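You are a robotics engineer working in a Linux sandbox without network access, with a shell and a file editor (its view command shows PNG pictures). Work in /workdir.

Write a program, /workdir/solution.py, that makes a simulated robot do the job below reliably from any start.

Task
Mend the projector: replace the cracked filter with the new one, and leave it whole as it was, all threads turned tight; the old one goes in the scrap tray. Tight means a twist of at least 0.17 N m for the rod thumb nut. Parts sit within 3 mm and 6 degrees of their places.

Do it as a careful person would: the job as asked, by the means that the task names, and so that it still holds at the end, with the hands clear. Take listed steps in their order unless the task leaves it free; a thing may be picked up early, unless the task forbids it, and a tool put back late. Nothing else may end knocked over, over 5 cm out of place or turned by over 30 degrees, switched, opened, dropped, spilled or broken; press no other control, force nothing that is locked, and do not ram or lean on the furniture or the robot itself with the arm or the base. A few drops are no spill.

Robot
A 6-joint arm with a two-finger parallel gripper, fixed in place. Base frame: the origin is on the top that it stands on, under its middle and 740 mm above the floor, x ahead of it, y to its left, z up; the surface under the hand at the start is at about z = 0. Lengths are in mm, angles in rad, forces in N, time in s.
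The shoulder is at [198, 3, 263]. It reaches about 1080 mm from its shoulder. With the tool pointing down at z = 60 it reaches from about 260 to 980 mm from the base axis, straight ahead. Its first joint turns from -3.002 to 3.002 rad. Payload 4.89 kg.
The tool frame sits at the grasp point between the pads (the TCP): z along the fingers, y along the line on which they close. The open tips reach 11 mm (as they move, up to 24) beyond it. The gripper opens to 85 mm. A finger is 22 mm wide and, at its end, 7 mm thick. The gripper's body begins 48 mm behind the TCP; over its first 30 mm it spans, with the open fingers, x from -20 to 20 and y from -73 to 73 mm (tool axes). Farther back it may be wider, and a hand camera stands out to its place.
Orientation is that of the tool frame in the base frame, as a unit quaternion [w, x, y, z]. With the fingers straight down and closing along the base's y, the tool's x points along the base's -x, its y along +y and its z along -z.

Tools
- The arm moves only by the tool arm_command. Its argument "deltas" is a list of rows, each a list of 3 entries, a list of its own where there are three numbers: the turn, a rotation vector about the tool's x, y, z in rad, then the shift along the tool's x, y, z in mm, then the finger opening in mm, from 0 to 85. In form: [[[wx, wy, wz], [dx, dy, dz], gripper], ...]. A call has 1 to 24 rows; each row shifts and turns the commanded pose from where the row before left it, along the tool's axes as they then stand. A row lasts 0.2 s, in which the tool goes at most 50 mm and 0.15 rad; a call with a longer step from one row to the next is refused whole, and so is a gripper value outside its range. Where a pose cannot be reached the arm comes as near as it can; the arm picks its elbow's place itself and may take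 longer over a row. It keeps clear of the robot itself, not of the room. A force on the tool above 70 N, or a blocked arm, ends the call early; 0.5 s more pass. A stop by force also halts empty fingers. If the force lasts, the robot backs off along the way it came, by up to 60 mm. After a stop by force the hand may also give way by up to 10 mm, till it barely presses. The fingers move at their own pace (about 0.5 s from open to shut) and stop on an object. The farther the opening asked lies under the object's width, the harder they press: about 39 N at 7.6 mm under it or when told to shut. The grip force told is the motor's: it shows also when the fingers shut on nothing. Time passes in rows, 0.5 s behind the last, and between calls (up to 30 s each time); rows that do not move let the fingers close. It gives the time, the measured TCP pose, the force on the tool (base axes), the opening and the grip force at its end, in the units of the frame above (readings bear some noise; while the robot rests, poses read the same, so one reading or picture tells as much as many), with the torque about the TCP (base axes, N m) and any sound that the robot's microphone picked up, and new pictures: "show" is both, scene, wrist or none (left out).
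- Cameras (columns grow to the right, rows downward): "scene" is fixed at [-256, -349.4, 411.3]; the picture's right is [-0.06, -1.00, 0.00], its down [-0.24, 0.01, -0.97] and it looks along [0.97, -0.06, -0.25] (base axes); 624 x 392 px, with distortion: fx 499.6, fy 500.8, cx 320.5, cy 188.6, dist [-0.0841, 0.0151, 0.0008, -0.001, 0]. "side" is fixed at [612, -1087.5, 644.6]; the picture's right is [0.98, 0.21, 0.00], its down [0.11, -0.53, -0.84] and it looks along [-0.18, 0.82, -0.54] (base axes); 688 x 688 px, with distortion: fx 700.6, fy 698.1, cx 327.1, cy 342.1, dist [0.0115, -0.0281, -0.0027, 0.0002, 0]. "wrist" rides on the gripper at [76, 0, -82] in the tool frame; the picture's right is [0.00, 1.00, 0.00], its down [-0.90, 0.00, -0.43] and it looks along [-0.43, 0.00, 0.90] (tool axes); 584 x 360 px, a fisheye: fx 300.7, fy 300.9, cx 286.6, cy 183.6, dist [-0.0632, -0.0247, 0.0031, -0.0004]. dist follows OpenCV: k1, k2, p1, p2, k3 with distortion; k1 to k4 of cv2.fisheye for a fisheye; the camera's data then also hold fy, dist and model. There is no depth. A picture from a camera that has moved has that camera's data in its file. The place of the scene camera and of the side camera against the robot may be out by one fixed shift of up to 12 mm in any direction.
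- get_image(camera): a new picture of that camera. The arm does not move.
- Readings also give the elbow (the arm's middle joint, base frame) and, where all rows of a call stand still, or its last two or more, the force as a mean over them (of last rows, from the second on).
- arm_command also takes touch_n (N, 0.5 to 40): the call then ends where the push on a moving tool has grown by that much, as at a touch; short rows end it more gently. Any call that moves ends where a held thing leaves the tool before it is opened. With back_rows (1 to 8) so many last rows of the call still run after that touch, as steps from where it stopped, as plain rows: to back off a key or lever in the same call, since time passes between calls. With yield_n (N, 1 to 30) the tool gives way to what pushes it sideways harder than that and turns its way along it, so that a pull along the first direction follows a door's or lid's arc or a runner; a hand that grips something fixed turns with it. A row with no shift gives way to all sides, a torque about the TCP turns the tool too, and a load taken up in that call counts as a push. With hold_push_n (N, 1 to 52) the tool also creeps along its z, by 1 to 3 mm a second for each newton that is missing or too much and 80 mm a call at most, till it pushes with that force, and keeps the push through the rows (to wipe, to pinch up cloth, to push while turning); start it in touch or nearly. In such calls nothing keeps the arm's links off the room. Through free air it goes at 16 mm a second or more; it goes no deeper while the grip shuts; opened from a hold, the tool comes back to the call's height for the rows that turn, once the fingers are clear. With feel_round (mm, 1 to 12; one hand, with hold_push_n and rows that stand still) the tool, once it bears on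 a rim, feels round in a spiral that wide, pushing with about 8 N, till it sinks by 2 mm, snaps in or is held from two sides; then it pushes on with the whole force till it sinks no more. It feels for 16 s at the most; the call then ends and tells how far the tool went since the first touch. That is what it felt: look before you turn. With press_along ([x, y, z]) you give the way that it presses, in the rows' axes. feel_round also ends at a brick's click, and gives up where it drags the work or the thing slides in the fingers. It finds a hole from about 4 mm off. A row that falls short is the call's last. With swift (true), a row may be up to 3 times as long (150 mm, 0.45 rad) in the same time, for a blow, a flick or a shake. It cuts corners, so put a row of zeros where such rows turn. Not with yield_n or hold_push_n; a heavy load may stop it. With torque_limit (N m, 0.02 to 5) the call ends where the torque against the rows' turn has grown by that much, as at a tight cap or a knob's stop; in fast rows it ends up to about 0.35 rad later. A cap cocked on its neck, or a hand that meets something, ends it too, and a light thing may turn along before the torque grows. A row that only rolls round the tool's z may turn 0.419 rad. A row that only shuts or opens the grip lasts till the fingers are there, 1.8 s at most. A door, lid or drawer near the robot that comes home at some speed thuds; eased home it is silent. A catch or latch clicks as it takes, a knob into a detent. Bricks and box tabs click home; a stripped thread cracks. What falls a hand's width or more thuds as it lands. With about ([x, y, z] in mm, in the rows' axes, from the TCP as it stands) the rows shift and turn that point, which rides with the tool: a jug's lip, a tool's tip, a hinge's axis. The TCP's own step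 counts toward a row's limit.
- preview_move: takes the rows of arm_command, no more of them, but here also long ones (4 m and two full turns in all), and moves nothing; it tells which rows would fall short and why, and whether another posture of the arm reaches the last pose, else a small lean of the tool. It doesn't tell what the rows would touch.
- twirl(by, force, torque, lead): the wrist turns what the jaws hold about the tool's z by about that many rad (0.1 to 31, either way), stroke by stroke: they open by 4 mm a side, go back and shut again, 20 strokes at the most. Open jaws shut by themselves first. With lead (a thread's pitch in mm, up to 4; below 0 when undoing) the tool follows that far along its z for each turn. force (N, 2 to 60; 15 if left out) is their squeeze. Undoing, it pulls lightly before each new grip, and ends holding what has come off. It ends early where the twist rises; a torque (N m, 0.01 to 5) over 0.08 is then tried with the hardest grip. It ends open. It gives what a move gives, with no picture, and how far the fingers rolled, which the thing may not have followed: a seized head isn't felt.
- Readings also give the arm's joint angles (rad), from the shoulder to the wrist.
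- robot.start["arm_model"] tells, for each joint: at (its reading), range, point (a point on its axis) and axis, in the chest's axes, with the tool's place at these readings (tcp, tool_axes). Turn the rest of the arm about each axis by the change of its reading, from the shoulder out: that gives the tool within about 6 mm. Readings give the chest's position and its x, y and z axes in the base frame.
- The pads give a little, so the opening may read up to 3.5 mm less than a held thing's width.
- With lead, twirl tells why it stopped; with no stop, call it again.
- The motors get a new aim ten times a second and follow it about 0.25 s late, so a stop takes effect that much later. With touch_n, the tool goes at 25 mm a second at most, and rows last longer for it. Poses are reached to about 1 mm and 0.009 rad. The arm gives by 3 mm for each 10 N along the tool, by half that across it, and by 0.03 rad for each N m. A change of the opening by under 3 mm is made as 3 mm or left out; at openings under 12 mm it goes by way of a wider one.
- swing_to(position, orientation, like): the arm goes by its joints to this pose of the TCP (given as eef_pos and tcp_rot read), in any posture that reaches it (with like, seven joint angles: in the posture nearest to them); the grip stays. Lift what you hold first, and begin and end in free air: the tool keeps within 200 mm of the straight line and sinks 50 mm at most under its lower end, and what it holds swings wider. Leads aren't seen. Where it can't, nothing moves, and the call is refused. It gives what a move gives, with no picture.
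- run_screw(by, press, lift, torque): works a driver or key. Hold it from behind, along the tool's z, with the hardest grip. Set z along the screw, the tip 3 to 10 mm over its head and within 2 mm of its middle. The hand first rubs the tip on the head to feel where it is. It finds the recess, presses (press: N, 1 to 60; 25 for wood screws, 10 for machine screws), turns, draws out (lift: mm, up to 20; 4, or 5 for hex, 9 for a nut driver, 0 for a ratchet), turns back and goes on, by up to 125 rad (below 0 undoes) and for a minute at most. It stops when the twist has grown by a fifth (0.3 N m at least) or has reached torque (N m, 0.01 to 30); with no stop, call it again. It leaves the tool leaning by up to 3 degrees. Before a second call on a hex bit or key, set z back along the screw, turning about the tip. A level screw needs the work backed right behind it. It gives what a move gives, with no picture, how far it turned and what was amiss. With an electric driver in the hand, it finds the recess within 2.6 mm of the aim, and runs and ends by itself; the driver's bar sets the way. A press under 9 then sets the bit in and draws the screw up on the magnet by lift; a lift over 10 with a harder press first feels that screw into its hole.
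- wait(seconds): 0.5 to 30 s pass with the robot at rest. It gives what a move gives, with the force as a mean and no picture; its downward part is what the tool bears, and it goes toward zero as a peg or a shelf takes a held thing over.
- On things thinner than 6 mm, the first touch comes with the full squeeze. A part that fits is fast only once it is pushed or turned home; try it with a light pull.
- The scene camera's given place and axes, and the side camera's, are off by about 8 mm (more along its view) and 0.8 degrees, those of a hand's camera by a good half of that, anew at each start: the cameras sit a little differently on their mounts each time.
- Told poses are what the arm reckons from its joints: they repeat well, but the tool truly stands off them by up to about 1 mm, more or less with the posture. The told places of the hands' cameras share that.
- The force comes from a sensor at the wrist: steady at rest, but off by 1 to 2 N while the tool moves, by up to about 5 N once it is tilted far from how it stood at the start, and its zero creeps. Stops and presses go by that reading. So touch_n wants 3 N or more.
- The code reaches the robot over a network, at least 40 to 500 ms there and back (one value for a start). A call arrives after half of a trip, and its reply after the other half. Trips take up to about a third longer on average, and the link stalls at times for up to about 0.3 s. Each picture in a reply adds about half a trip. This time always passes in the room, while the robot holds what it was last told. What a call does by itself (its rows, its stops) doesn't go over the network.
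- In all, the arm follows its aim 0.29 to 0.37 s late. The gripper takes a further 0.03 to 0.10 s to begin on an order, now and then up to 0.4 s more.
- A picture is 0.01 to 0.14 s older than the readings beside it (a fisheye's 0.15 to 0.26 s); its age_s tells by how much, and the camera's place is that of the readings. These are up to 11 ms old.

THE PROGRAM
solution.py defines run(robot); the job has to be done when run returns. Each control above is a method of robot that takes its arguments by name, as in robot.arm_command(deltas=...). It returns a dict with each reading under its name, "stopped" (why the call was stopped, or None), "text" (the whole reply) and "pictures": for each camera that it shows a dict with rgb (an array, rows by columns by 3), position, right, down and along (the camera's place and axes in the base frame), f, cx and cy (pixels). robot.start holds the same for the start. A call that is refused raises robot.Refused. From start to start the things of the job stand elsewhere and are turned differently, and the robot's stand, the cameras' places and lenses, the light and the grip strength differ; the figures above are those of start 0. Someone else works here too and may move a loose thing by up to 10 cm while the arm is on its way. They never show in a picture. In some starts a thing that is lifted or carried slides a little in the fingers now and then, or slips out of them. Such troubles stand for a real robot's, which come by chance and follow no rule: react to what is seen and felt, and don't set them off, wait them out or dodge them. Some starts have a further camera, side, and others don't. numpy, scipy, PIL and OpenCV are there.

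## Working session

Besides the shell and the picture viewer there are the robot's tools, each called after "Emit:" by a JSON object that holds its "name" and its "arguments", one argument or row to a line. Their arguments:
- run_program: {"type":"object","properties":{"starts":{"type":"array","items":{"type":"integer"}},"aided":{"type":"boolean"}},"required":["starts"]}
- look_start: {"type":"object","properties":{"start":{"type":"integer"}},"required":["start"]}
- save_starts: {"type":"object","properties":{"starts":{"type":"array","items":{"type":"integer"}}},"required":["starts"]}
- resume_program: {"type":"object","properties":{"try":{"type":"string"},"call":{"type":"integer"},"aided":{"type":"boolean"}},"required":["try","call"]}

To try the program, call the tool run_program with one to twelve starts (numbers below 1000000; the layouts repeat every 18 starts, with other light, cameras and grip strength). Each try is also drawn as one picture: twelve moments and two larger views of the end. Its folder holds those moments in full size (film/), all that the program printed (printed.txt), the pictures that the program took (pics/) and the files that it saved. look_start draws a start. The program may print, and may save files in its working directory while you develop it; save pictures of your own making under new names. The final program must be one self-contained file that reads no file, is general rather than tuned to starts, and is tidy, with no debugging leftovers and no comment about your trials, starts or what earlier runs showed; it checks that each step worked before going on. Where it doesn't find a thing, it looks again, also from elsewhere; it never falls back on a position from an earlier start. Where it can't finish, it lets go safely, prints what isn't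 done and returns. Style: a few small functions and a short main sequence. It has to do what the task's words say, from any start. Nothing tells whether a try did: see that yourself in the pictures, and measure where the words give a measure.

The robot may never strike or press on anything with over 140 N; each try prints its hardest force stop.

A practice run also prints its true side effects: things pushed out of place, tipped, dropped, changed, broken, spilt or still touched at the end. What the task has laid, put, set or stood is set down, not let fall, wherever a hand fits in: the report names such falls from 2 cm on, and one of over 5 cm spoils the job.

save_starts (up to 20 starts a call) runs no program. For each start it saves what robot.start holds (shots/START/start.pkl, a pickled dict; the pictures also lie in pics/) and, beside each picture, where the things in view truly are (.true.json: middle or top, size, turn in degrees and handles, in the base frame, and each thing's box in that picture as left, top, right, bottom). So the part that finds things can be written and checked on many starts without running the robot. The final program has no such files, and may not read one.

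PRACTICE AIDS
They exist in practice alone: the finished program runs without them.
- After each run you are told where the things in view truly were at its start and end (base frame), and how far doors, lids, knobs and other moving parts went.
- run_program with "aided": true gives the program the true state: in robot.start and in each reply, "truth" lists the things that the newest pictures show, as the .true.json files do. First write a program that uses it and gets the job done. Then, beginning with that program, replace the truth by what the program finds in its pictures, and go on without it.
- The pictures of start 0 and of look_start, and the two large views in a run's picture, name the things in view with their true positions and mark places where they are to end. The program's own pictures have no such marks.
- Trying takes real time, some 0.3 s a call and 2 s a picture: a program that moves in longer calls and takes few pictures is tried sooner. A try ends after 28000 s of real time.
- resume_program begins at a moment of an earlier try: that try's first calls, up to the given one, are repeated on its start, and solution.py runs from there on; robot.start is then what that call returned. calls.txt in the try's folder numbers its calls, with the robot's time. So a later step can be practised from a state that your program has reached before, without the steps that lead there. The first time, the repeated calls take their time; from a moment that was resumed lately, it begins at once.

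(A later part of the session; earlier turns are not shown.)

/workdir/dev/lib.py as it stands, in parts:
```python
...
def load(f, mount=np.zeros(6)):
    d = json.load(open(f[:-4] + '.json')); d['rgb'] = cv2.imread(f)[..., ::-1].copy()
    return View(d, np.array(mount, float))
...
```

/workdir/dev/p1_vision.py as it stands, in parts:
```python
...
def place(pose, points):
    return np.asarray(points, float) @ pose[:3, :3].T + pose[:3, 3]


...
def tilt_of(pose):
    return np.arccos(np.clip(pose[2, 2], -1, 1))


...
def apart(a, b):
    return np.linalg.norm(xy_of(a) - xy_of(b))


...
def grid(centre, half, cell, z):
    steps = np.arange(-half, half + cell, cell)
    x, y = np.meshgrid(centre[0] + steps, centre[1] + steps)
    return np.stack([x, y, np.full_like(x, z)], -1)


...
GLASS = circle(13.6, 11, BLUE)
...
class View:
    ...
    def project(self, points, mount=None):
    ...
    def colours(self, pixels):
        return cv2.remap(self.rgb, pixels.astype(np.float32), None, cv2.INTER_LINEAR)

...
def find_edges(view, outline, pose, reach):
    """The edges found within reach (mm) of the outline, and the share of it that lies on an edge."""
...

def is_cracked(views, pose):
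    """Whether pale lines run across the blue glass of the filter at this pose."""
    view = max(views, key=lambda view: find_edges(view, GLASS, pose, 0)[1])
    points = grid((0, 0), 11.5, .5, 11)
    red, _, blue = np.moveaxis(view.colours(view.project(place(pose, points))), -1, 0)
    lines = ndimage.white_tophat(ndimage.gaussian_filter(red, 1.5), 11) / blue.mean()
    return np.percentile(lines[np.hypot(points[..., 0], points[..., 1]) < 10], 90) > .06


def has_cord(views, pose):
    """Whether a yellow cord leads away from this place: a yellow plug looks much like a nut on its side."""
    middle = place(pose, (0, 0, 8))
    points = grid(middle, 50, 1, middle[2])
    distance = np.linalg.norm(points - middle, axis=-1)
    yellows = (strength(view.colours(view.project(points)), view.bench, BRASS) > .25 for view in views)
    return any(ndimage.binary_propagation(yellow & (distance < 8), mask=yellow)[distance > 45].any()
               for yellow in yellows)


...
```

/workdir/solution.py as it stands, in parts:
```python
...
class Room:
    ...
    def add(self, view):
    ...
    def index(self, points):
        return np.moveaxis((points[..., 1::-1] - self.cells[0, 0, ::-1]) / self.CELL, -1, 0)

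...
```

```bash
cd /workdir; cat dev/p3_job.py
```

```text
# ---------------------------------------------------------------- finding things

def views_from(hand, places, z):
    """Pictures from above these (place, turn), taken one by one from as near as there is reach and known room."""
    if hand.aim[2, 3] < 60:
        hand.move(at_height(hand.aim, 70))
    hand.opening = 85.0
    for xy, turn in places:
        bearing = polar(xy)[1]
        for near in np.linspace(xy, ARM_AXIS + 480 * along(max(bearing, -1.5)), 4):
            goal = downward(near, z, bearing + np.pi + turn)
            lowest = hand.lowest([goal])[0]
            if (lowest < HIGH or not hand.room.views) and hand.travel(at_height(goal, max(z, lowest))):
                yield hand.look()
                break


def views_of(hand, xy, z):
    """Three pictures of the place, from where the hand can come low; their sides change after a setback."""
    stands, choices = np.vstack([xy, xy + 60 * along(np.arange(8) * np.pi / 4)]), []
    for turn in np.array([-1.2, 0, 1.2, -.6, .6, -1.8, 1.8]) + (0, .3, -.3)[hand.setbacks % 3]:
        lowest = hand.lowest([downward(stand, z, polar(stand)[1] + np.pi + turn) for stand in stands])
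        excess = np.maximum(lowest - z, 0) // 50
        choices.append((excess.min(), len(choices), stands[excess.argmin()], turn))
    return list(islice(views_from(hand, [choice[2:] for choice in sorted(choices)], z), 3))


def search(hand, centres):
    """Pictures from high up: first round these places, then all over the bench."""
    steps = (-70, -110), (-70, 110), (-240, 0), (120, -110), (120, 110), (-140, -280), (-140, 280)
    places = [place(upright(xy, 0, polar(xy)[1]), (*step, 0))[:2] for xy in centres for step in steps]
    places += [ARM_AXIS + radius * along(bearing) for radius in (350, 650) for bearing in np.arange(-2, 1.6, .5)]
    return views_from(hand, [(xy, 0) for xy in places], HIGH + 40)


def find_projector(hand):
    """Search for the projector, first round the red tray as the fixed cameras show it."""
    fixed = [View(picture) for name, picture in hand.robot.start["pictures"].items() if name != "wrist"]
    for view in search(hand, [point[:2] for view in fixed for point in patches(view, TRAY, (400, -100), 850)][:1]):
        for rough in spot([view], PROJECTOR, view.origin, 480):
            if abs(rough.pose[2, 3]) < 30 and (projector := survey(hand, rough.pose)):
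                return projector
    raise Setback("the projector is not to be seen")


def survey(hand, rough):
    """Look at the projector from several sides, which gives its exact pose and calibrates the camera."""
    square = heading_of(rough) + np.round((rest_heading(xy_of(rough)) - heading_of(rough)) / (np.pi / 2)) * np.pi / 2
    sightings = []
    for turn, back, side, z in ((0, 20, 0, 230), (-1, 15, 60, 160), (-1, 15, -60, 160), (0, 15, 60, 160),
                                (0, 15, -60, 160), (1, 15, 60, 160), (1, 15, -60, 160), (1, 20, 0, 150)):
        goal = downward(xy_of(rough), z, square + turn * np.pi / 2) @ frame((-back, side, 0))
        if hand.reaches(goal):
            hand.move(goal)
            view = hand.look()
            sightings += [(view, thing.pose) for thing in spot([view], PROJECTOR, xy_of(rough), 50)]
    if len(sightings) < 5:
        return None
    hand.mount, pose, share = calibrate(sightings)
    log("cal", len(sightings), hand.mount[:3], hand.mount[3:] * 1e3, xy_of(pose), np.degrees(heading_of(pose)), share)
    hand.room = Room(View(view.lens, hand.mount) for view in hand.room.views)
    hand.room.add_projector(pose)
    return best([Thing(share, PROJECTOR, pose)])


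def amid_bench(view, kind):
    """The places of the kind's patches that have bench or tray round them."""
    ring = np.c_[(abs(kind.outline[:, 0]).max() + 20) * along(np.arange(24) * np.pi / 12), np.zeros(24)]
    return [point[:2] for point in patches(view, kind, view.origin, 450)
            if np.isfinite(view.floor_behind(point + ring)).mean() > .35]


def leads(hand, projector, kinds):
    """Places where such a thing may lie: by the latest pictures, where the hand has been, then by a new search."""
    for kind, view in product(kinds, reversed(hand.room.views)):
        yield from amid_bench(view, kind)
    yield from [xy_of(projector)] + hand.placed[::-1]
    for view in islice(search(hand, [xy_of(projector)]), 7):
        yield from (xy for kind in kinds for xy in amid_bench(view, kind))


def lies_loose(thing, projector):
    """Whether the thing lies beside the projector or on top of it: it is no part of it, nor printed on the leaflet."""
    points = place(np.linalg.inv(projector) @ thing.pose, thing.kind.outline[:, :3])
    (x, y, z), bottom = abs(points.mean(0)), points[:, 2].min()
    beside = (x > 48 or y > 27) and -6 < bottom < 28
    on_top = x < 50 and y < 30 and z > FILTER_SEAT and bottom < ROD_TOP + 3
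    return beside or on_top and np.hypot(x - ROD_X, y) > 5


def locate(hand, projector, name, kinds, wanted=lambda views, thing: True):
    """Follow the leads, with a close look from three sides, till one of them is the loose thing that is wanted."""
    checked = []
    for xy in leads(hand, projector, kinds):
        if np.linalg.norm(xy - xy_of(projector)) < 500 and all(np.linalg.norm(xy - old) > 50 for old in checked):
            checked.append(xy)
            views = views_of(hand, xy, 100)
            for thing in (thing for kind in kinds if views for thing in spot(views, kind, xy, 2 * kind.width + 40)):
                log("seen", name, KN(thing), thing.pose[:3, 3], np.degrees([tilt_of(thing.pose), heading_of(thing.pose)]), thing.share, "lead", xy)
                if lies_loose(thing, projector) and wanted(views, thing):
                    return thing
    raise Setback(f"the {name} is not to be seen")


def locate_filter(hand, projector, cracked):
    """The filter that is on the rods, else the loose one; one whose glass can't be judged is the one that fell."""
    def wanted(views, thing):
        if tilt_of(thing.pose) < 1:
            return is_cracked(views, thing.pose) == cracked
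        return all(apart(thing.pose, pose) > 30 for pose in hand.scrapped)

    name = "cracked filter" if cracked else "new filter"
    return (on_rods(hand, FITTED_FILTER, raised(projector, FILTER_SEAT))
            or locate(hand, projector, name, [FILTER, FILTER_FACE_DOWN], wanted))


def either_way_up(thing):
    """The same filter, with its back taken for its face if that is uppermost."""
    flip = frame((0, 0, NUT_SEAT - FILTER_SEAT), (np.pi, 0, 0)) if tilt_of(thing.pose) > 2 else frame()
    return Thing(thing.share, thing.kind._replace(outline=moved(thing.kind.outline, flip)), thing.pose @ flip)


def on_rods(hand, kind, seat):
    """The part that is on the rods, on this seat or over it; None if there is none."""
    views = views_of(hand, xy_of(seat), NEAR + 25)
    if len(views) < 2:
        raise Setback("the projector is out of reach")
    things = [fit(views, kind, at_height(seat, z), THREADED) for z in np.arange(seat[2, 3], ROD_TOP + 1, 6)]
    log("on rods", KN(things[0]), len(views), [(t.share, (t.pose - seat)[:3, 3]) for t in [max(things, key=lambda t: t.share)]])
    return best(thing for thing in things
                if apart(thing.pose, seat) < 3 and seat[2, 3] - 7 < thing.pose[2, 3] < ROD_TOP + 4)


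def is_seated(thing, seat):
    return thing is not None and abs(thing.pose[2, 3] - seat[2, 3]) < 2.5


def is_askew(thing):
    return tilt_of(thing.pose) > (.1 if thing.kind.period else .35)


# ---------------------------------------------------------------- handling

def grip_pose(thing, heading, lean=0.0, shift=0.0):
    """The tool's pose for holding the thing across its width, with the fingertips just above what it lies on."""
    x, y, z = place(thing.pose, (shift, 0, 8))
    sag = thing.kind.width / 2 * abs(thing.pose[2, 1]) * (thing.kind.period > 0)
    bottom = z - 8 if not is_askew(thing) else max(place(thing.pose, thing.kind.outline[:, :3])[:, 2].min(), 0)
    tips = downward((x, y), max(z - 6 - sag, bottom + 2 + 7 * abs(np.sin(lean))), heading)
    return tips @ frame(turn=(0, lean, 0)) @ frame((4 * np.sign(lean), 0, -tip_depth(thing.kind.width)))


def both_ways(xy, heading):
    """The heading and its opposite as far as the last joint has them in its range, the easier first."""
    rolls = wrap(heading - rest_heading(xy) + np.array([0, np.pi]))
    return [rest_heading(xy) + roll for roll in sorted(rolls, key=abs) if abs(roll) < 2.75]


def round_about(xy):
    """Headings for handling a round thing, the easier for the last joint first."""
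    return rest_heading(xy) + .6 * np.array([0, 1, -1, 2, -2, 3, -3])


def pitch(forward, up):
    """The lean of the hand that would bring an axis upright; half a turn counts as positive."""
    return wrap(np.arctan2(forward, up) - .6) + .6


def holds_on(thing, awkward):
    """The ways of gripping the thing, leaning so that a toppled one can be turned up; then ways that reach farther."""
    xy, (length, across, axis) = xy_of(thing.pose), thing.pose[:3, :3].T
    if thing.kind.period:
        length = length if abs(length[2]) < .7 else np.cross(across, (0, 0, 1))
        headings = both_ways(xy, np.arctan2(length[1], length[0]))
        spares, shifts = [heading + turn for turn in (0, .5, -.5) for heading in headings], (0, 20, -20)
    else:
        on_side = [heading + turn for turn in (0, .3, -.3) for heading in both_ways(xy, np.arctan2(axis[1], axis[0]))]
        spares, shifts = round_about(xy), (0,)
        headings = on_side if abs(axis[2]) < .9 else spares
    leans = {heading: -.6 * np.fix(np.clip(pitch(axis[:2] @ along(heading), axis[2]), -1, 1)) for heading in headings}
    ways = dict.fromkeys((heading, part * lean) for part in (1, .5, 0) for heading, lean in leans.items())
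    return ([grip_pose(thing, *way, shift) for shift in shifts[:3 if awkward else 1] for way in ways],
            [grip_pose(thing, way, lean, shift) for lean, way, shift in product((.4, -.4, .7, -.7), spares, shifts)])


def rest_pose(hand, xy, z, heading):
    """The tool's pose for setting its load down here, leaning so that the load is as upright as it can be."""
    x, y, down = hand.load.pose[:3, 2]
    most = 1.3 if hand.load.kind.period else 1.0
    lean = np.clip([-y, pitch(x, -down) * (abs(y) < .8), 0], [-.5, -.6, 0], [.5, most, 0])
    pose = downward(xy, 0, heading) @ frame(turn=(0, lean[1], 0)) @ frame(turn=(lean[0], 0, 0))
    pose[:2, 3] -= place(pose @ hand.load.pose, (0, 0, 8))[:2] - xy
    return raised(pose, z - place(pose, hand.points())[:, 2].min())


def approach(hand, *choices):
    """Go to just above a pose from the first list that has one in reach; roomy and untried poses come first."""
    for goals in filter(None, choices):
        tries = [sum(apart(goal, old) < 10 and abs(roll_of(goal) - roll_of(old)) < .2 for old in hand.tried)
                 for goal in goals]
        costs = hand.crowding(goals) + .002 * np.arange(len(goals)) + .15 * np.array(tries)
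        log("costs", costs[:14], costs.argmin(), costs.min())
        for goal in (goals[i] for i in np.argsort(costs)):
            hand.tried.append(goal)
            if hand.travel(raised(goal, 42), goal):
                return goal
    raise Setback("the place is out of reach")


def hover(hand, thing, *choices):
    """Approach one of these poses at the thing, and see that it is still there."""
    goal = approach(hand, *choices)
    seen = fit([hand.look()], thing.kind, thing.pose, (1, 1, 1, .02, .02, .02), 1.5)
    log("hover", seen.share, (seen.pose - thing.pose)[:3, 3], goal[:3, 3], np.degrees([heading_of(goal), np.pi - tilt_of(goal)]))
    if seen.share < .7 * thing.kind.least:
        raise Setback("the thing is not where it was seen")
    return goal


def over_rods(hand, goal):
    if not hand.travel(at_height(goal, NEAR), goal):
        raise Setback("the projector is out of reach")


def straddle(hand, goal, short=5.0):
    """Lower the open fingers round a thing; they may end that much short of the goal."""
    hand.settle(at_height(goal, hand.aim[2, 3]))
    left = hand.feel(goal, 7.0)
    log("straddle", left, hand.pose()[:3, 3] - goal[:3, 3])
    if left > short:
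        hand.move(raised(hand.aim, 42))
        raise Setback("the fingers met something")


def let_go(hand, width):
    hand.grip(width + 14)
    hand.move(raised(hand.aim, 42))


def lift(hand, thing, rise):
    """Shut the fingers on the thing between them and draw it up; tells whether it is held square."""
    square = not is_askew(thing) and tilt_of(hand.aim) > np.pi - .1 and apart(hand.aim, thing.pose) < 8
    pose = upright(xy_of(hand.aim), thing.pose[2, 3], heading_of(hand.aim)) if square else thing.pose
    hand.grip(thing.kind.width - 9 if square else 0)
    log("grip", hand.state["grip_width"], hand.state["finger_force"], hand.state["wrist_force"])
    if hand.holds() and (9 if thing.kind.period else 20) < hand.state["grip_width"] < thing.kind.width + 4:
        hand.load = Thing(thing.share, FILTER if thing.kind.period else NUT, np.linalg.inv(hand.pose()) @ pose)
        if hand.feel(raised(hand.aim, rise), 15.0) < 3:
            return square
    let_go(hand, thing.kind.width)
    raise Setback("the part could not be lifted")


def drag_clear(hand, thing):
    """Press on a thing that the fingers can't get round, and slide it out to where it has more room."""
    points = place(thing.pose, thing.kind.outline[:, :3])
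    xy, top = place(thing.pose, (0, 0, 6))[:2], points[:, 2].max()
    hand.grip(0)
    goal = hover(hand, thing, [downward(xy, top, heading) @ frame(turn=(0, lean, 0)) @ frame((0, 0, -tip_depth(0)))
                               for lean, heading in product((0, .3, -.3), round_about(xy))])
    left = hand.feel(raised(goal, -top))
    shift = hand.room.way_out(points, hand.placed)
    log("drag", left, top, shift)
    if 8 < left < top + 5:
        hand.advance([frame((*shift, 0)) @ hand.aim], 4.0, hold_push_n=8, touch_n=20)
    log("dragged", hand.state["eef_pos"], hand.state["wrist_force"])
    hand.move(raised(hand.aim, 42))


def pick(hand, thing, may_drag=False):
    """Pick the thing up and tell that it is held; one that is hemmed in or askew is only put to rights."""
    hand.misses += 1
    if may_drag and hand.misses % 3 == 0 and thing.pose[2, 3] < 40:
        drag_clear(hand, thing)
        return False
    hand.grip(thing.kind.width + 14)
    goal = hover(hand, thing, *holds_on(thing, is_askew(thing) or hand.misses > 1))
    if thing.kind.period and abs(goal[:3, 1] @ thing.pose[:3, 0]) > .3:
        hand.grip(80)  # the fingers come down aslant, and turn the filter as they shut
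    straddle(hand, goal, 22 if is_askew(thing) else 7)
    square = lift(hand, thing, 42)
    hand.misses = 0
    if not square:
        park(hand)
    return hand.load is not None


def set_down(hand, goal):
    """Lower the held thing till it stands, and let go of it."""
    height = hand.feel(raised(goal, -12)) - 12
    log("set down", height, hand.state["eef_pos"], np.degrees(np.pi - tilt_of(goal)))
    hand.placed.append(xy_of(goal))
    if not -11 < height < 16:
        raise Setback("the part does not stand where it should")
    let_go(hand, hand.state["grip_width"])


def park(hand):
    """Set the held thing down on a free part of the bench."""
    spots = hand.room.free_spots(xy_of(hand.aim), hand.placed)
    set_down(hand, approach(hand, [rest_pose(hand, xy, 0, heading) for xy in spots for heading in round_about(xy)]))


def clear_top(hand, projector):
    """Pick up a nut that the latest pictures show lying on the projector; tells whether there was none."""
    for nut in spot(list(hand.room.views)[-3:], NUT, xy_of(projector), 60):
        if nut.pose[2, 3] > FILTER_SEAT and lies_loose(nut, projector):
            log("nut on top", nut.pose[:3, 3], nut.share)
            pick(hand, nut)
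            return False
    return True


def slide_on(hand, seat):
    """Lower the held part over the rods onto its seat, feeling for them if it meets their tips, and let go."""
    over_rods(hand, seat @ np.linalg.inv(hand.load.pose))
    seen = fit([hand.look()], hand.load.kind, hand.pose() @ hand.load.pose, PINCHED)
    log("in hand", (np.linalg.inv(hand.pose()) @ seen.pose)[:3, 3], np.degrees(wrap(heading_of(seen.pose) - heading_of(hand.pose()))), seen.share, "was", hand.load.pose[:3, 3])
    goal = seat @ (np.linalg.inv(seen.pose) @ hand.pose() if seen.share > .5 else np.linalg.inv(hand.load.pose))
    hand.settle(raised(goal, ROD_TOP - seat[2, 3] + 7))
    for radius in (4, 8, None):
        height = hand.feel(raised(goal, -8)) - 8
        log("slide on", height, xy_of(hand.pose()) - xy_of(goal), hand.state["wrist_force"])
        if height < 6:
            return let_go(hand, hand.load.kind.width)
        if radius:
            hand.feel_round(radius)
            goal[:2, 3] = xy_of(hand.aim)
    hand.feel(at_height(hand.aim, NEAR), 15.0)
    raise Setback("the part does not go onto the rods")


def turn_nut(hand, seat, nut, sense, torque):
    """Take hold of the nut on its rod and turn it; tells why the turning stopped."""
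    goal = grip_pose(nut._replace(pose=at_height(seat, max(seat[2, 3], nut.pose[2, 3]))), rest_heading(xy_of(seat)))
    hand.grip(NUT.width + 14)
    over_rods(hand, goal)
    straddle(hand, goal)
    return next(filter(None, (hand.twirl(31 * sense, torque) for _ in range(4))), "")


# ---------------------------------------------------------------- the steps of the job
# Each step first looks: it tells that it is done only if it sees so, and otherwise does what is missing.

def take_off_nut(hand, projector, x):
    seat = projector @ frame((x, 0, NUT_SEAT))
    nut = on_rods(hand, NUT, seat)
    if nut is None:
        return clear_top(hand, projector)
    turn_nut(hand, seat, nut, -1, .8)
    lift(hand, nut._replace(pose=at_height(seat, hand.aim[2, 3] - tip_depth(NUT.width) - 2)), 18)
    park(hand)
    return False


def scrap_filter(hand, projector):
    tray = locate(hand, projector, "scrap tray", [TRAY])
    old = either_way_up(locate_filter(hand, projector, cracked=True))
    inside = (abs(place(np.linalg.inv(tray.pose) @ old.pose, FILTER.outline[:, :3])) < [62, 47, 26]).all()
    was_set_down = any(np.linalg.norm(xy_of(old.pose) - last) < 10 for last in hand.placed[-1:])
    if inside and (was_set_down or hand.misses > 7):
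        hand.scrapped.append(old.pose)
        return True
    if pick(hand, old, may_drag=not inside):
        xy = xy_of(tray.pose)
        goals = [rest_pose(hand, xy, TRAY_FLOOR, heading) for heading in both_ways(xy, heading_of(tray.pose))]
        leaning = [goal @ frame(turn=(*.2 * way, 0)) for goal in goals for way in along(np.arange(4) * np.pi / 2)]
        set_down(hand, hover(hand, tray, goals, leaning))
    return False


def fit_filter(hand, projector):
    seat = upright(xy_of(projector), FILTER_SEAT, both_ways(xy_of(projector), heading_of(projector))[0])
    new = locate_filter(hand, projector, cracked=False)
    if new.kind is FITTED_FILTER and is_seated(new, seat):
        return True
    if pick(hand, new, may_drag=True):
        slide_on(hand, seat)
    return False


def fit_nut(hand, projector, x):
    seat = projector @ frame((x, 0, NUT_SEAT))
    nut = on_rods(hand, NUT, seat)
    if nut is None:
        if pick(hand, locate(hand, projector, "nut", [NUT], lambda views, thing: not has_cord(views, thing.pose))):
            slide_on(hand, upright(xy_of(seat), THREAD_START, rest_heading(xy_of(seat))))
        return False
    if nut.pose[2, 3] < THREAD_START + 5:
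        # It is drawn up twice, since a peak in the twist's reading can end the turning early.
        why = turn_nut(hand, seat, nut, 1, TIGHT) + hand.twirl(3, TIGHT)
        let_go(hand, NUT.width)
        if "torque asked for" in why and is_seated(on_rods(hand, NUT, seat), seat):
            return True
    take_off_nut(hand, projector, x)
    return False


def withdraw(hand):
    return hand.travel(at_height(hand.aim, max(hand.aim[2, 3], 230)))


def until_done(hand, step, *arguments):
    """Repeat the step, each time with an empty hand, till it tells that it is done; None if it never does."""
    hand.tried, hand.misses = [], 0
    for _ in range(ROUNDS):
        try:
            if hand.load:
                park(hand)
            log("==", step.__name__, arguments[1:])
            if result := step(hand, *arguments):
                return result
        except (Setback, hand.robot.Refused) as setback:
            hand.setbacks += 1
            print(f"{step.__name__.replace('_', ' ')}: {setback}")
            log("SETBACK", setback)
            hand.back_out()
    return None


def run(robot):
    hand = Hand(robot)
    steps = [("taking off the first nut", take_off_nut, -ROD_X),
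             ("taking off the second nut", take_off_nut, ROD_X),
             ("putting the cracked filter in the tray", scrap_filter),
             ("fitting the new filter", fit_filter),
             ("screwing on the first nut", fit_nut, -ROD_X),
             ("screwing on the second nut", fit_nut, ROD_X)]
    projector = until_done(hand, find_projector)
    while projector and steps and until_done(hand, steps[0][1], projector.pose, *steps[0][2:]):
        steps.pop(0)
    until_done(hand, withdraw)
    print("Not done: " + "; ".join(step[0] for step in steps) if steps else "The projector is mended.")
```

```bash
cd /workdir; cat dev/t27.py; echo ------; cat dev/t28.py; echo -----; cat dev/final.sh dev/build.sh dev/resume.sh; cat dev/lib.py; cat dev/p4_dev.py
```

```text
exec(open('/workdir/dev/lib.py').read())
import sys,re,ast,pickle
out=[]
for run in sorted(r for k in sys.argv[1:] for r in glob.glob(f'runs/{k}_*')):
    try: m,p=mount_of(run)
    except Exception: continue
    shows=[int(x.split()[0]) for x in open(run+'/trace.txt') if "'show': 'wrist'" in x]
    files=sorted(glob.glob(run+'/pics/*_wrist.png'),key=lambda f:int(f.split('/')[-1].split('_')[0]))[1:]
    truth={}; last=None
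    for x in open(run+'/trace.txt'):
        if x.startswith('   truth'): truth[last]=ast.literal_eval(x[9:])
        else: last=int(x.split()[0])
    seen=set(); n={True:0,False:0}
    for l in open(run+'/log.txt'):
        g=re.match(r'#(\d+) .*seen \w+ filter FILTER \[(.*?)\] \[(.*?)\]',l)
        if not g: continue
        call=int(g[1]); pos=np.array(g[2].split(),float); tilt,head=np.array(g[3].split(),float)
        if tilt>3 or (call,round(pos[0],-1)) in seen: continue
        seen.add((call,round(pos[0],-1)))
        calls=[c for c in shows if c<=call][-3:]
        if shows.index(calls[-1])>=len(files): continue
        T=[t for c in calls for t in truth.get(c,[]) if 'filter' in t[0] and t[1] and np.hypot(*(np.array(t[1][:2])-pos[:2]))<10]
        if not T: continue
        cr=T[0][0].startswith('cr'); n[cr]+=1
        if n[cr]>(12 if cr else 6): continue
        pose=frame(pos,(0,0,np.radians(head))); rec=[]
        for c in calls:
            v=load(files[shows.index(c)],m); pts=grid((0,0),11.5,.5,11)
            rec.append((find_edges(v,GLASS,pose,0)[1],v.colours(v.project(place(pose,pts))),np.linalg.norm(v.origin-pos),np.degrees(np.arccos((v.origin-pos)[2]/np.linalg.norm(v.origin-pos)))))
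        out.append((run[5:],call,cr,rec))
    print(run,len(out),flush=True)
pickle.dump(out,open('dev/cr.pkl','wb'))
------
import pickle,numpy as np,cv2
from scipy import ndimage
out=pickle.load(open('/workdir/dev/cr.pkl','rb'))
s=np.arange(-11.5,12,.5); X,Y=np.meshgrid(s,s); R=np.hypot(X,Y)
def score(im):
    red,_,blue=np.moveaxis(im,-1,0)
    return np.percentile((ndimage.white_tophat(ndimage.gaussian_filter(red,1.5),11)/blue.mean())[R<10],90)
rows=[(score(max(rec,key=lambda r:r[0])[1]),cr,run,call,[(round(r[0],2),round(float(score(r[1])),3),int(r[2]),int(r[3])) for r in rec],rec) for run,call,cr,rec in out]
C=sorted([r for r in rows if r[1]],key=lambda r:r[0]); N=sorted([r for r in rows if not r[1]],key=lambda r:-r[0])
print(len(C),len(N))
for r in C[:10]+N[:8]: print(round(r[0],3),*r[1:5])
ims=[np.hstack([cv2.resize(np.clip(x[1][...,::-1]*1.5,0,255).astype(np.uint8),(140,140)) for x in r[5]]) for r in C[:6]+N[:6]]
cv2.imwrite('/workdir/dev/cr.png',np.hstack([np.vstack(ims[:6]),np.vstack(ims[6:])]))
-----
cd /workdir; cat dev/p1_vision.py dev/p2_hand.py dev/p3_job.py | grep -v '^ *log(' > ${1:-solution.py}; python3 -m py_compile ${1:-solution.py}; awk 'length>120{print FILENAME":"FNR": "$0}' ${1:-solution.py}; wc -l ${1:-solution.py}
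cd /workdir; cat dev/p1_vision.py dev/p2_hand.py dev/p3_job.py dev/p4_dev.py $@ > solution.py; python3 -m py_compile solution.py; date
# usage: resume.sh run step [extra]
python3 - "$1" "$2" <<'P' > dev/e6.py
import sys
exec(open('/workdir/dev/lib.py').read())
m,p=mount_of(sys.argv[1])
print(f'''

def find_projector(hand):
    hand.mount = np.array({m.tolist()})
    pose = np.array({p.tolist()})
    hand.move(at_height(hand.aim, 230))
    for view, _ in zip(search(hand, [xy_of(pose)]), range(2)):
        pass
    hand.room.add_projector(pose)
    log("cal", 0, hand.mount[:3], hand.mount[3:] * 1e3, xy_of(pose), np.degrees(heading_of(pose)), 0)
    return Thing(1, PROJECTOR, pose)


_FIRST, _until, _count = {sys.argv[2]}, until_done, [0]


def until_done(hand, step, *a):
    _count[0] += 1
    return True if 1 < _count[0] < _FIRST + 2 else _until(hand, step, *a)
''')
P
sh dev/build.sh dev/e6.py $3
import json, glob, cv2, numpy as np
exec(''.join(open(f'/workdir/dev/{p}.py').read() for p in ('p1_vision','p2_hand','p3_job')))
def log(*a): pass
def KN(thing): return [k for k, v in globals().items() if v is thing.kind][0]
np.set_printoptions(suppress=True, linewidth=200, precision=2)
def load(f, mount=np.zeros(6)):
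    d = json.load(open(f[:-4] + '.json')); d['rgb'] = cv2.imread(f)[..., ::-1].copy()
    return View(d, np.array(mount, float))
def mount_of(run):
    import re
    l = [l for l in open(run + '/log.txt') if ' cal ' in l][-1]
    a = [np.array(x.replace(',', ' ').split(), float) for x in re.findall(r'\[(.*?)\]', l)]
    return np.r_[a[0], a[1] / 1e3], upright(a[2], 0, np.radians(float(l.split()[-2])))
def draw(view, kind, pose, half=45, k=4):
    o, px, ac, st, fall = edge_profiles(view, kind.outline, pose, 0)
    c = px.mean(0).astype(int); im = cv2.copyMakeBorder(view.lens['rgb'][..., ::-1], half, half, half, half, 0)
    im = cv2.resize(im[c[1]:c[1] + 2 * half, c[0]:c[0] + 2 * half], None, fx=k, fy=k, interpolation=cv2.INTER_CUBIC)
    for p in px: cv2.circle(im, tuple(((p - c + half + .5) * k).astype(int).tolist()), 1, (255, 0, 255), -1)
    return im
def pic(run, call):
    shows=[int(l.split()[0]) for l in open(run+'/trace.txt') if "'show': 'wrist'" in l]
    files=sorted(glob.glob(run+'/pics/*_wrist.png'),key=lambda f:int(f.split('/')[-1].split('_')[0]))[1:]
    return files[shows.index(call)]


# ---- development only
import json as _json
np.set_printoptions(suppress=True, linewidth=200, precision=2)
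_LOG = open("log.txt", "w", buffering=1)
_CALLS = open("trace.txt", "w", buffering=1)
_N = [0, 0.0]


def _fmt(x):
    if isinstance(x, (float, np.floating)):
        return round(float(x), 2)
    if isinstance(x, (list, tuple)):
        return [_fmt(v) for v in x]
    return x


def log(*a):
    print(f"#{_N[0]} {_N[1]:.0f}s", *[_fmt(x) for x in a], file=_LOG)


def KN(thing):
    return [k for k, v in globals().items() if v is thing.kind][0]


class _Spy:
    def __init__(self, robot):
        self._r, self.start, self.Refused = robot, robot.start, robot.Refused

    def __getattr__(self, name):
        def call(**kw):
            r = getattr(self._r, name)(**kw)
            _N[0] += 1
            if name == "preview_move":
                print(_N[0], name, r["text"][:200], file=_CALLS)
                if "every" not in r["text"]:
                    log("PREVIEW", r["text"][:110])
                return r
            _N[1] = r.get("clock", _N[1])
            args = {k: (len(v), v[-1][2]) if k == "deltas" else v for k, v in kw.items()}
            skip = ("text", "pictures", "elbow", "chest position", "chest axes", "joint angles", "joints allow a turn about the tool's z of", "truth")
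            print(_N[0], name, args, {k: v for k, v in r.items() if k not in skip}, file=_CALLS)
            if r.get("truth"):
                print("   truth", [(t["name"], t.get("centre"), t["yaw"], t.get("tilt")) for t in r["truth"] if "filter" in t["name"] or "nut" in t["name"] or "tray" in t["name"]], file=_CALLS)
            if r.get("stopped") and "as much as was asked" not in r["stopped"] and name != "twirl":
                log("STOP", r["stopped"], r.get("eef_pos"))
            if any("sound" in k or "heard" in k for k in r):
                log("SOUND", {k: v for k, v in r.items() if "sound" in k or "heard" in k})
            return r
        return call


_run = run


def run(robot):
    _run(_Spy(robot))
```

```bash
cd /workdir; export OMP_NUM_THREADS=1; python3 dev/t28.py; cat > dev/t29.py <<'E'
import pickle,numpy as np,cv2
from scipy import ndimage
out=pickle.load(open('/workdir/dev/cr.pkl','rb'))
s=np.arange(-11.5,12,.5); X,Y=np.meshgrid(s,s); R=np.hypot(X,Y)
def score(im):
    red,_,blue=np.moveaxis(im,-1,0)
    return np.percentile((ndimage.white_tophat(ndimage.gaussian_filter(red,1.5),11)/(blue.mean()+1))[R<10],90)
for name,f in dict(
   maxgood=lambda rec:max(score(r[1]) for r in rec if r[0]>=.8*max(x[0] for x in rec)),
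   maxgood7=lambda rec:max(score(r[1]) for r in rec if r[0]>=.7*max(x[0] for x in rec)),
   maxgood9=lambda rec:max(score(r[1]) for r in rec if r[0]>=.9*max(x[0] for x in rec)),
   meangood=lambda rec:np.mean([score(r[1]) for r in rec if r[0]>=.8*max(x[0] for x in rec)]),
   med=lambda rec:np.median([score(r[1]) for r in rec]),
   top2=lambda rec:max(score(r[1]) for r in sorted(rec,key=lambda r:r[0])[-2:]),
   ).items():
    C=sorted(f(rec) for _,_,cr,rec in out if cr); N=sorted(f(rec) for _,_,cr,rec in out if not cr)
    print(name,len(C),len(N),np.round(C[:6],3),np.round(N[-6:],3))
E
python3 dev/t29.py
```

```text
116 102
0.038 True 029_start213 488 [(np.float64(1.0), 0.038, 227, 33), (np.float64(1.0), 0.426, 202, 21), (np.float64(1.0), 0.377, 193, 22)]
0.044 True 034_start231 247 [(np.float64(1.0), 0.044, 241, 31), (np.float64(1.0), 0.438, 208, 20), (np.float64(1.0), 0.404, 193, 22)]
0.072 True 034_start231 313 [(np.float64(1.0), 0.072, 238, 35), (np.float64(1.0), 0.389, 209, 31), (np.float64(1.0), 0.386, 205, 29)]
0.106 True 029_start213 585 [(np.float64(1.0), 0.106, 193, 23), (np.float64(1.0), 0.378, 193, 22), (np.float64(1.0), 0.379, 193, 22)]
0.111 True 034_start225 509 [(np.float64(1.0), 0.111, 194, 22), (np.float64(1.0), 0.365, 192, 22), (np.float64(1.0), 0.344, 194, 22)]
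0.115 True 029_start210 355 [(np.float64(1.0), 0.115, 193, 22), (np.float64(1.0), 0.4, 193, 22), (np.float64(1.0), 0.347, 194, 23)]
0.124 True 034_start225 414 [(np.float64(1.0), 0.124, 193, 22), (np.float64(1.0), 0.318, 192, 22), (np.float64(1.0), 0.338, 194, 23)]
0.13 True 034_start225 550 [(np.float64(1.0), 0.13, 193, 22), (np.float64(1.0), 0.327, 193, 22), (np.float64(1.0), 0.339, 193, 23)]
0.131 True 029_start206 214 [(np.float64(1.0), 0.131, 194, 22), (np.float64(1.0), 0.38, 193, 22), (np.float64(1.0), 0.4, 194, 23)]
0.133 True 034_start221 231 [(np.float64(1.0), 0.133, 197, 22), (np.float64(1.0), 0.414, 198, 22), (np.float64(1.0), 0.37, 198, 23)]
0.035 False 029_start204 177 [(np.float64(1.0), 0.035, 216, 15), (np.float64(0.0), nan, 204, 26), (np.float64(1.0), 0.024, 254, 44)]
0.023 False 029_start203 152 [(np.float64(1.0), 0.023, 198, 22), (np.float64(1.0), 0.019, 198, 22), (np.float64(1.0), 0.018, 198, 22)]
0.02 False 029_start203 271 [(np.float64(1.0), 0.02, 198, 22), (np.float64(1.0), 0.021, 198, 22), (np.float64(1.0), 0.021, 198, 22)]
0.02 False 029_start203 466 [(np.float64(0.98), 0.021, 200, 22), (np.float64(1.0), 0.02, 198, 22), (np.float64(1.0), 0.017, 199, 22)]
0.02 False 029_start210 248 [(np.float64(1.0), 0.02, 185, 8), (np.float64(1.0), 0.0, 184, 6), (np.float64(1.0), 0.008, 186, 10)]
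0.019 False 029_start209 223 [(np.float64(1.0), 0.019, 233, 31), (np.float64(1.0), 0.019, 198, 22), (np.float64(1.0), 0.018, 209, 29)]
0.018 False 029_start203 207 [(np.float64(1.0), 0.018, 198, 22), (np.float64(1.0), 0.021, 198, 22), (np.float64(1.0), 0.019, 198, 22)]
0.017 False 029_start209 185 [(np.float64(1.0), 0.017, 221, 30), (np.float64(1.0), 0.015, 220, 34), (np.float64(1.0), 0.016, 197, 22)]
maxgood 116 102 [0.269 0.275 0.284 0.285 0.289 0.297] [0.02  0.021 0.021 0.021 0.023 0.034]
maxgood7 116 102 [0.269 0.275 0.284 0.285 0.297 0.316] [0.021 0.021 0.023 0.034 0.042 0.046]
maxgood9 116 102 [0.269 0.275 0.284 0.285 0.289 0.297] [0.02  0.021 0.021 0.021 0.023 0.034]
meangood 116 102 [0.247 0.252 0.257 0.259 0.263 0.263] [0.018 0.019 0.019 0.02  0.02  0.029]
med 116 102 [0.209 0.242 0.25  0.253 0.256 0.266] [0.018 0.019 0.019 0.02  0.021 0.024]
top2 116 102 [0.269 0.275 0.284 0.285 0.289 0.297] [0.019 0.019 0.02  0.021 0.021 0.034]/workdir/dev/t28.py:7: RuntimeWarning: invalid value encountered in divide
  return np.percentile((ndimage.white_tophat(ndimage.gaussian_filter(red,1.5),11)/blue.mean())[R<10],90)
```

```bash
cd /workdir; export OMP_NUM_THREADS=1; for p in p1_vision p2_hand p3_job; do cp dev/$p.py dev/v7_$p.py; done
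python3 - <<'E'
import re
s=open('dev/p1_vision.py').read()
a=s.index('def is_cracked'); b=s.index('def has_cord')
s=s[:a]+'''def is_cracked(views, pose):
    """Whether any clear view shows pale lines across the glass of the filter here; glare can hide them in some."""
    points, shares = grid((0, 0), 11.5, .5, 11), [find_edges(view, GLASS, pose, 0)[1] for view in views]

    def paleness(view):
        red, _, blue = np.moveaxis(view.colours(view.project(place(pose, points))), -1, 0)
        lines = ndimage.white_tophat(ndimage.gaussian_filter(red, 1.5), 11) / (blue.mean() + 1)
        return np.percentile(lines[np.hypot(points[..., 0], points[..., 1]) < 10], 90)

    return any(paleness(view) > .11 for view, share in zip(views, shares) if share >= .8 * max(shares))


'''+s[b:]
open('dev/p1_vision.py','w').write(s)
s=open('dev/p3_job.py').read()
old='''        if tilt_of(thing.pose) < 1:
            return is_cracked(views, thing.pose) == cracked
        return all(apart(thing.pose, pose) > 30 for pose in hand.scrapped)
'''
new='''        return (all(apart(thing.pose, pose) > 30 for pose in hand.scrapped)
                and (tilt_of(thing.pose) > 1 or is_cracked(views, thing.pose) == cracked))
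'''
assert old in s
open('dev/p3_job.py','w').write(s.replace(old,new))
E
sh dev/final.sh; python3 -m pyflakes solution.py 2>&1 | head; grep -n "log\b\|KN(" solution.py | grep -v "np.log"; 
python3 - <<'E'
import ast,re
src=open('/workdir/solution.py').read()
t=ast.parse(src)
names=set()
for n in ast.walk(t):
    if isinstance(n,(ast.FunctionDef,ast.ClassDef)): names.add(n.name)
    if isinstance(n,ast.Name) and isinstance(n.ctx,ast.Store): names.add(n.id)
    if isinstance(n,ast.alias): names.add(n.asname or n.name)
for n in sorted(names):
    if len(re.findall(r'\b'+re.escape(n)+r'\b',src))<2: print('unused',n)
E
```

```text
1042 solution.py
python3.13: No module named pyflakes
unused run
```

```bash
cd /workdir; export OMP_NUM_THREADS=1; sed -e 's/pose=frame(pos,(0,0,np.radians(head))); rec=\[\]/pose=frame(pos,(0,0,np.radians(head))); rec=[]; print(call,cr,is_cracked([load(files[shows.index(c)],m) for c in calls],pose)); continue/' -e '/pickle.dump/d' -e "s/runs\/{k}_\*/runs\/{k}/" dev/t27.py > dev/t30.py; python3 dev/t30.py 029_start213 034_start231 029_start204 | awk '{print $2,$3}' | sort | uniq -c; cp solution.py dev/final_036.py
```

```text
      3 0 
     11 False False
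     18 True True
```

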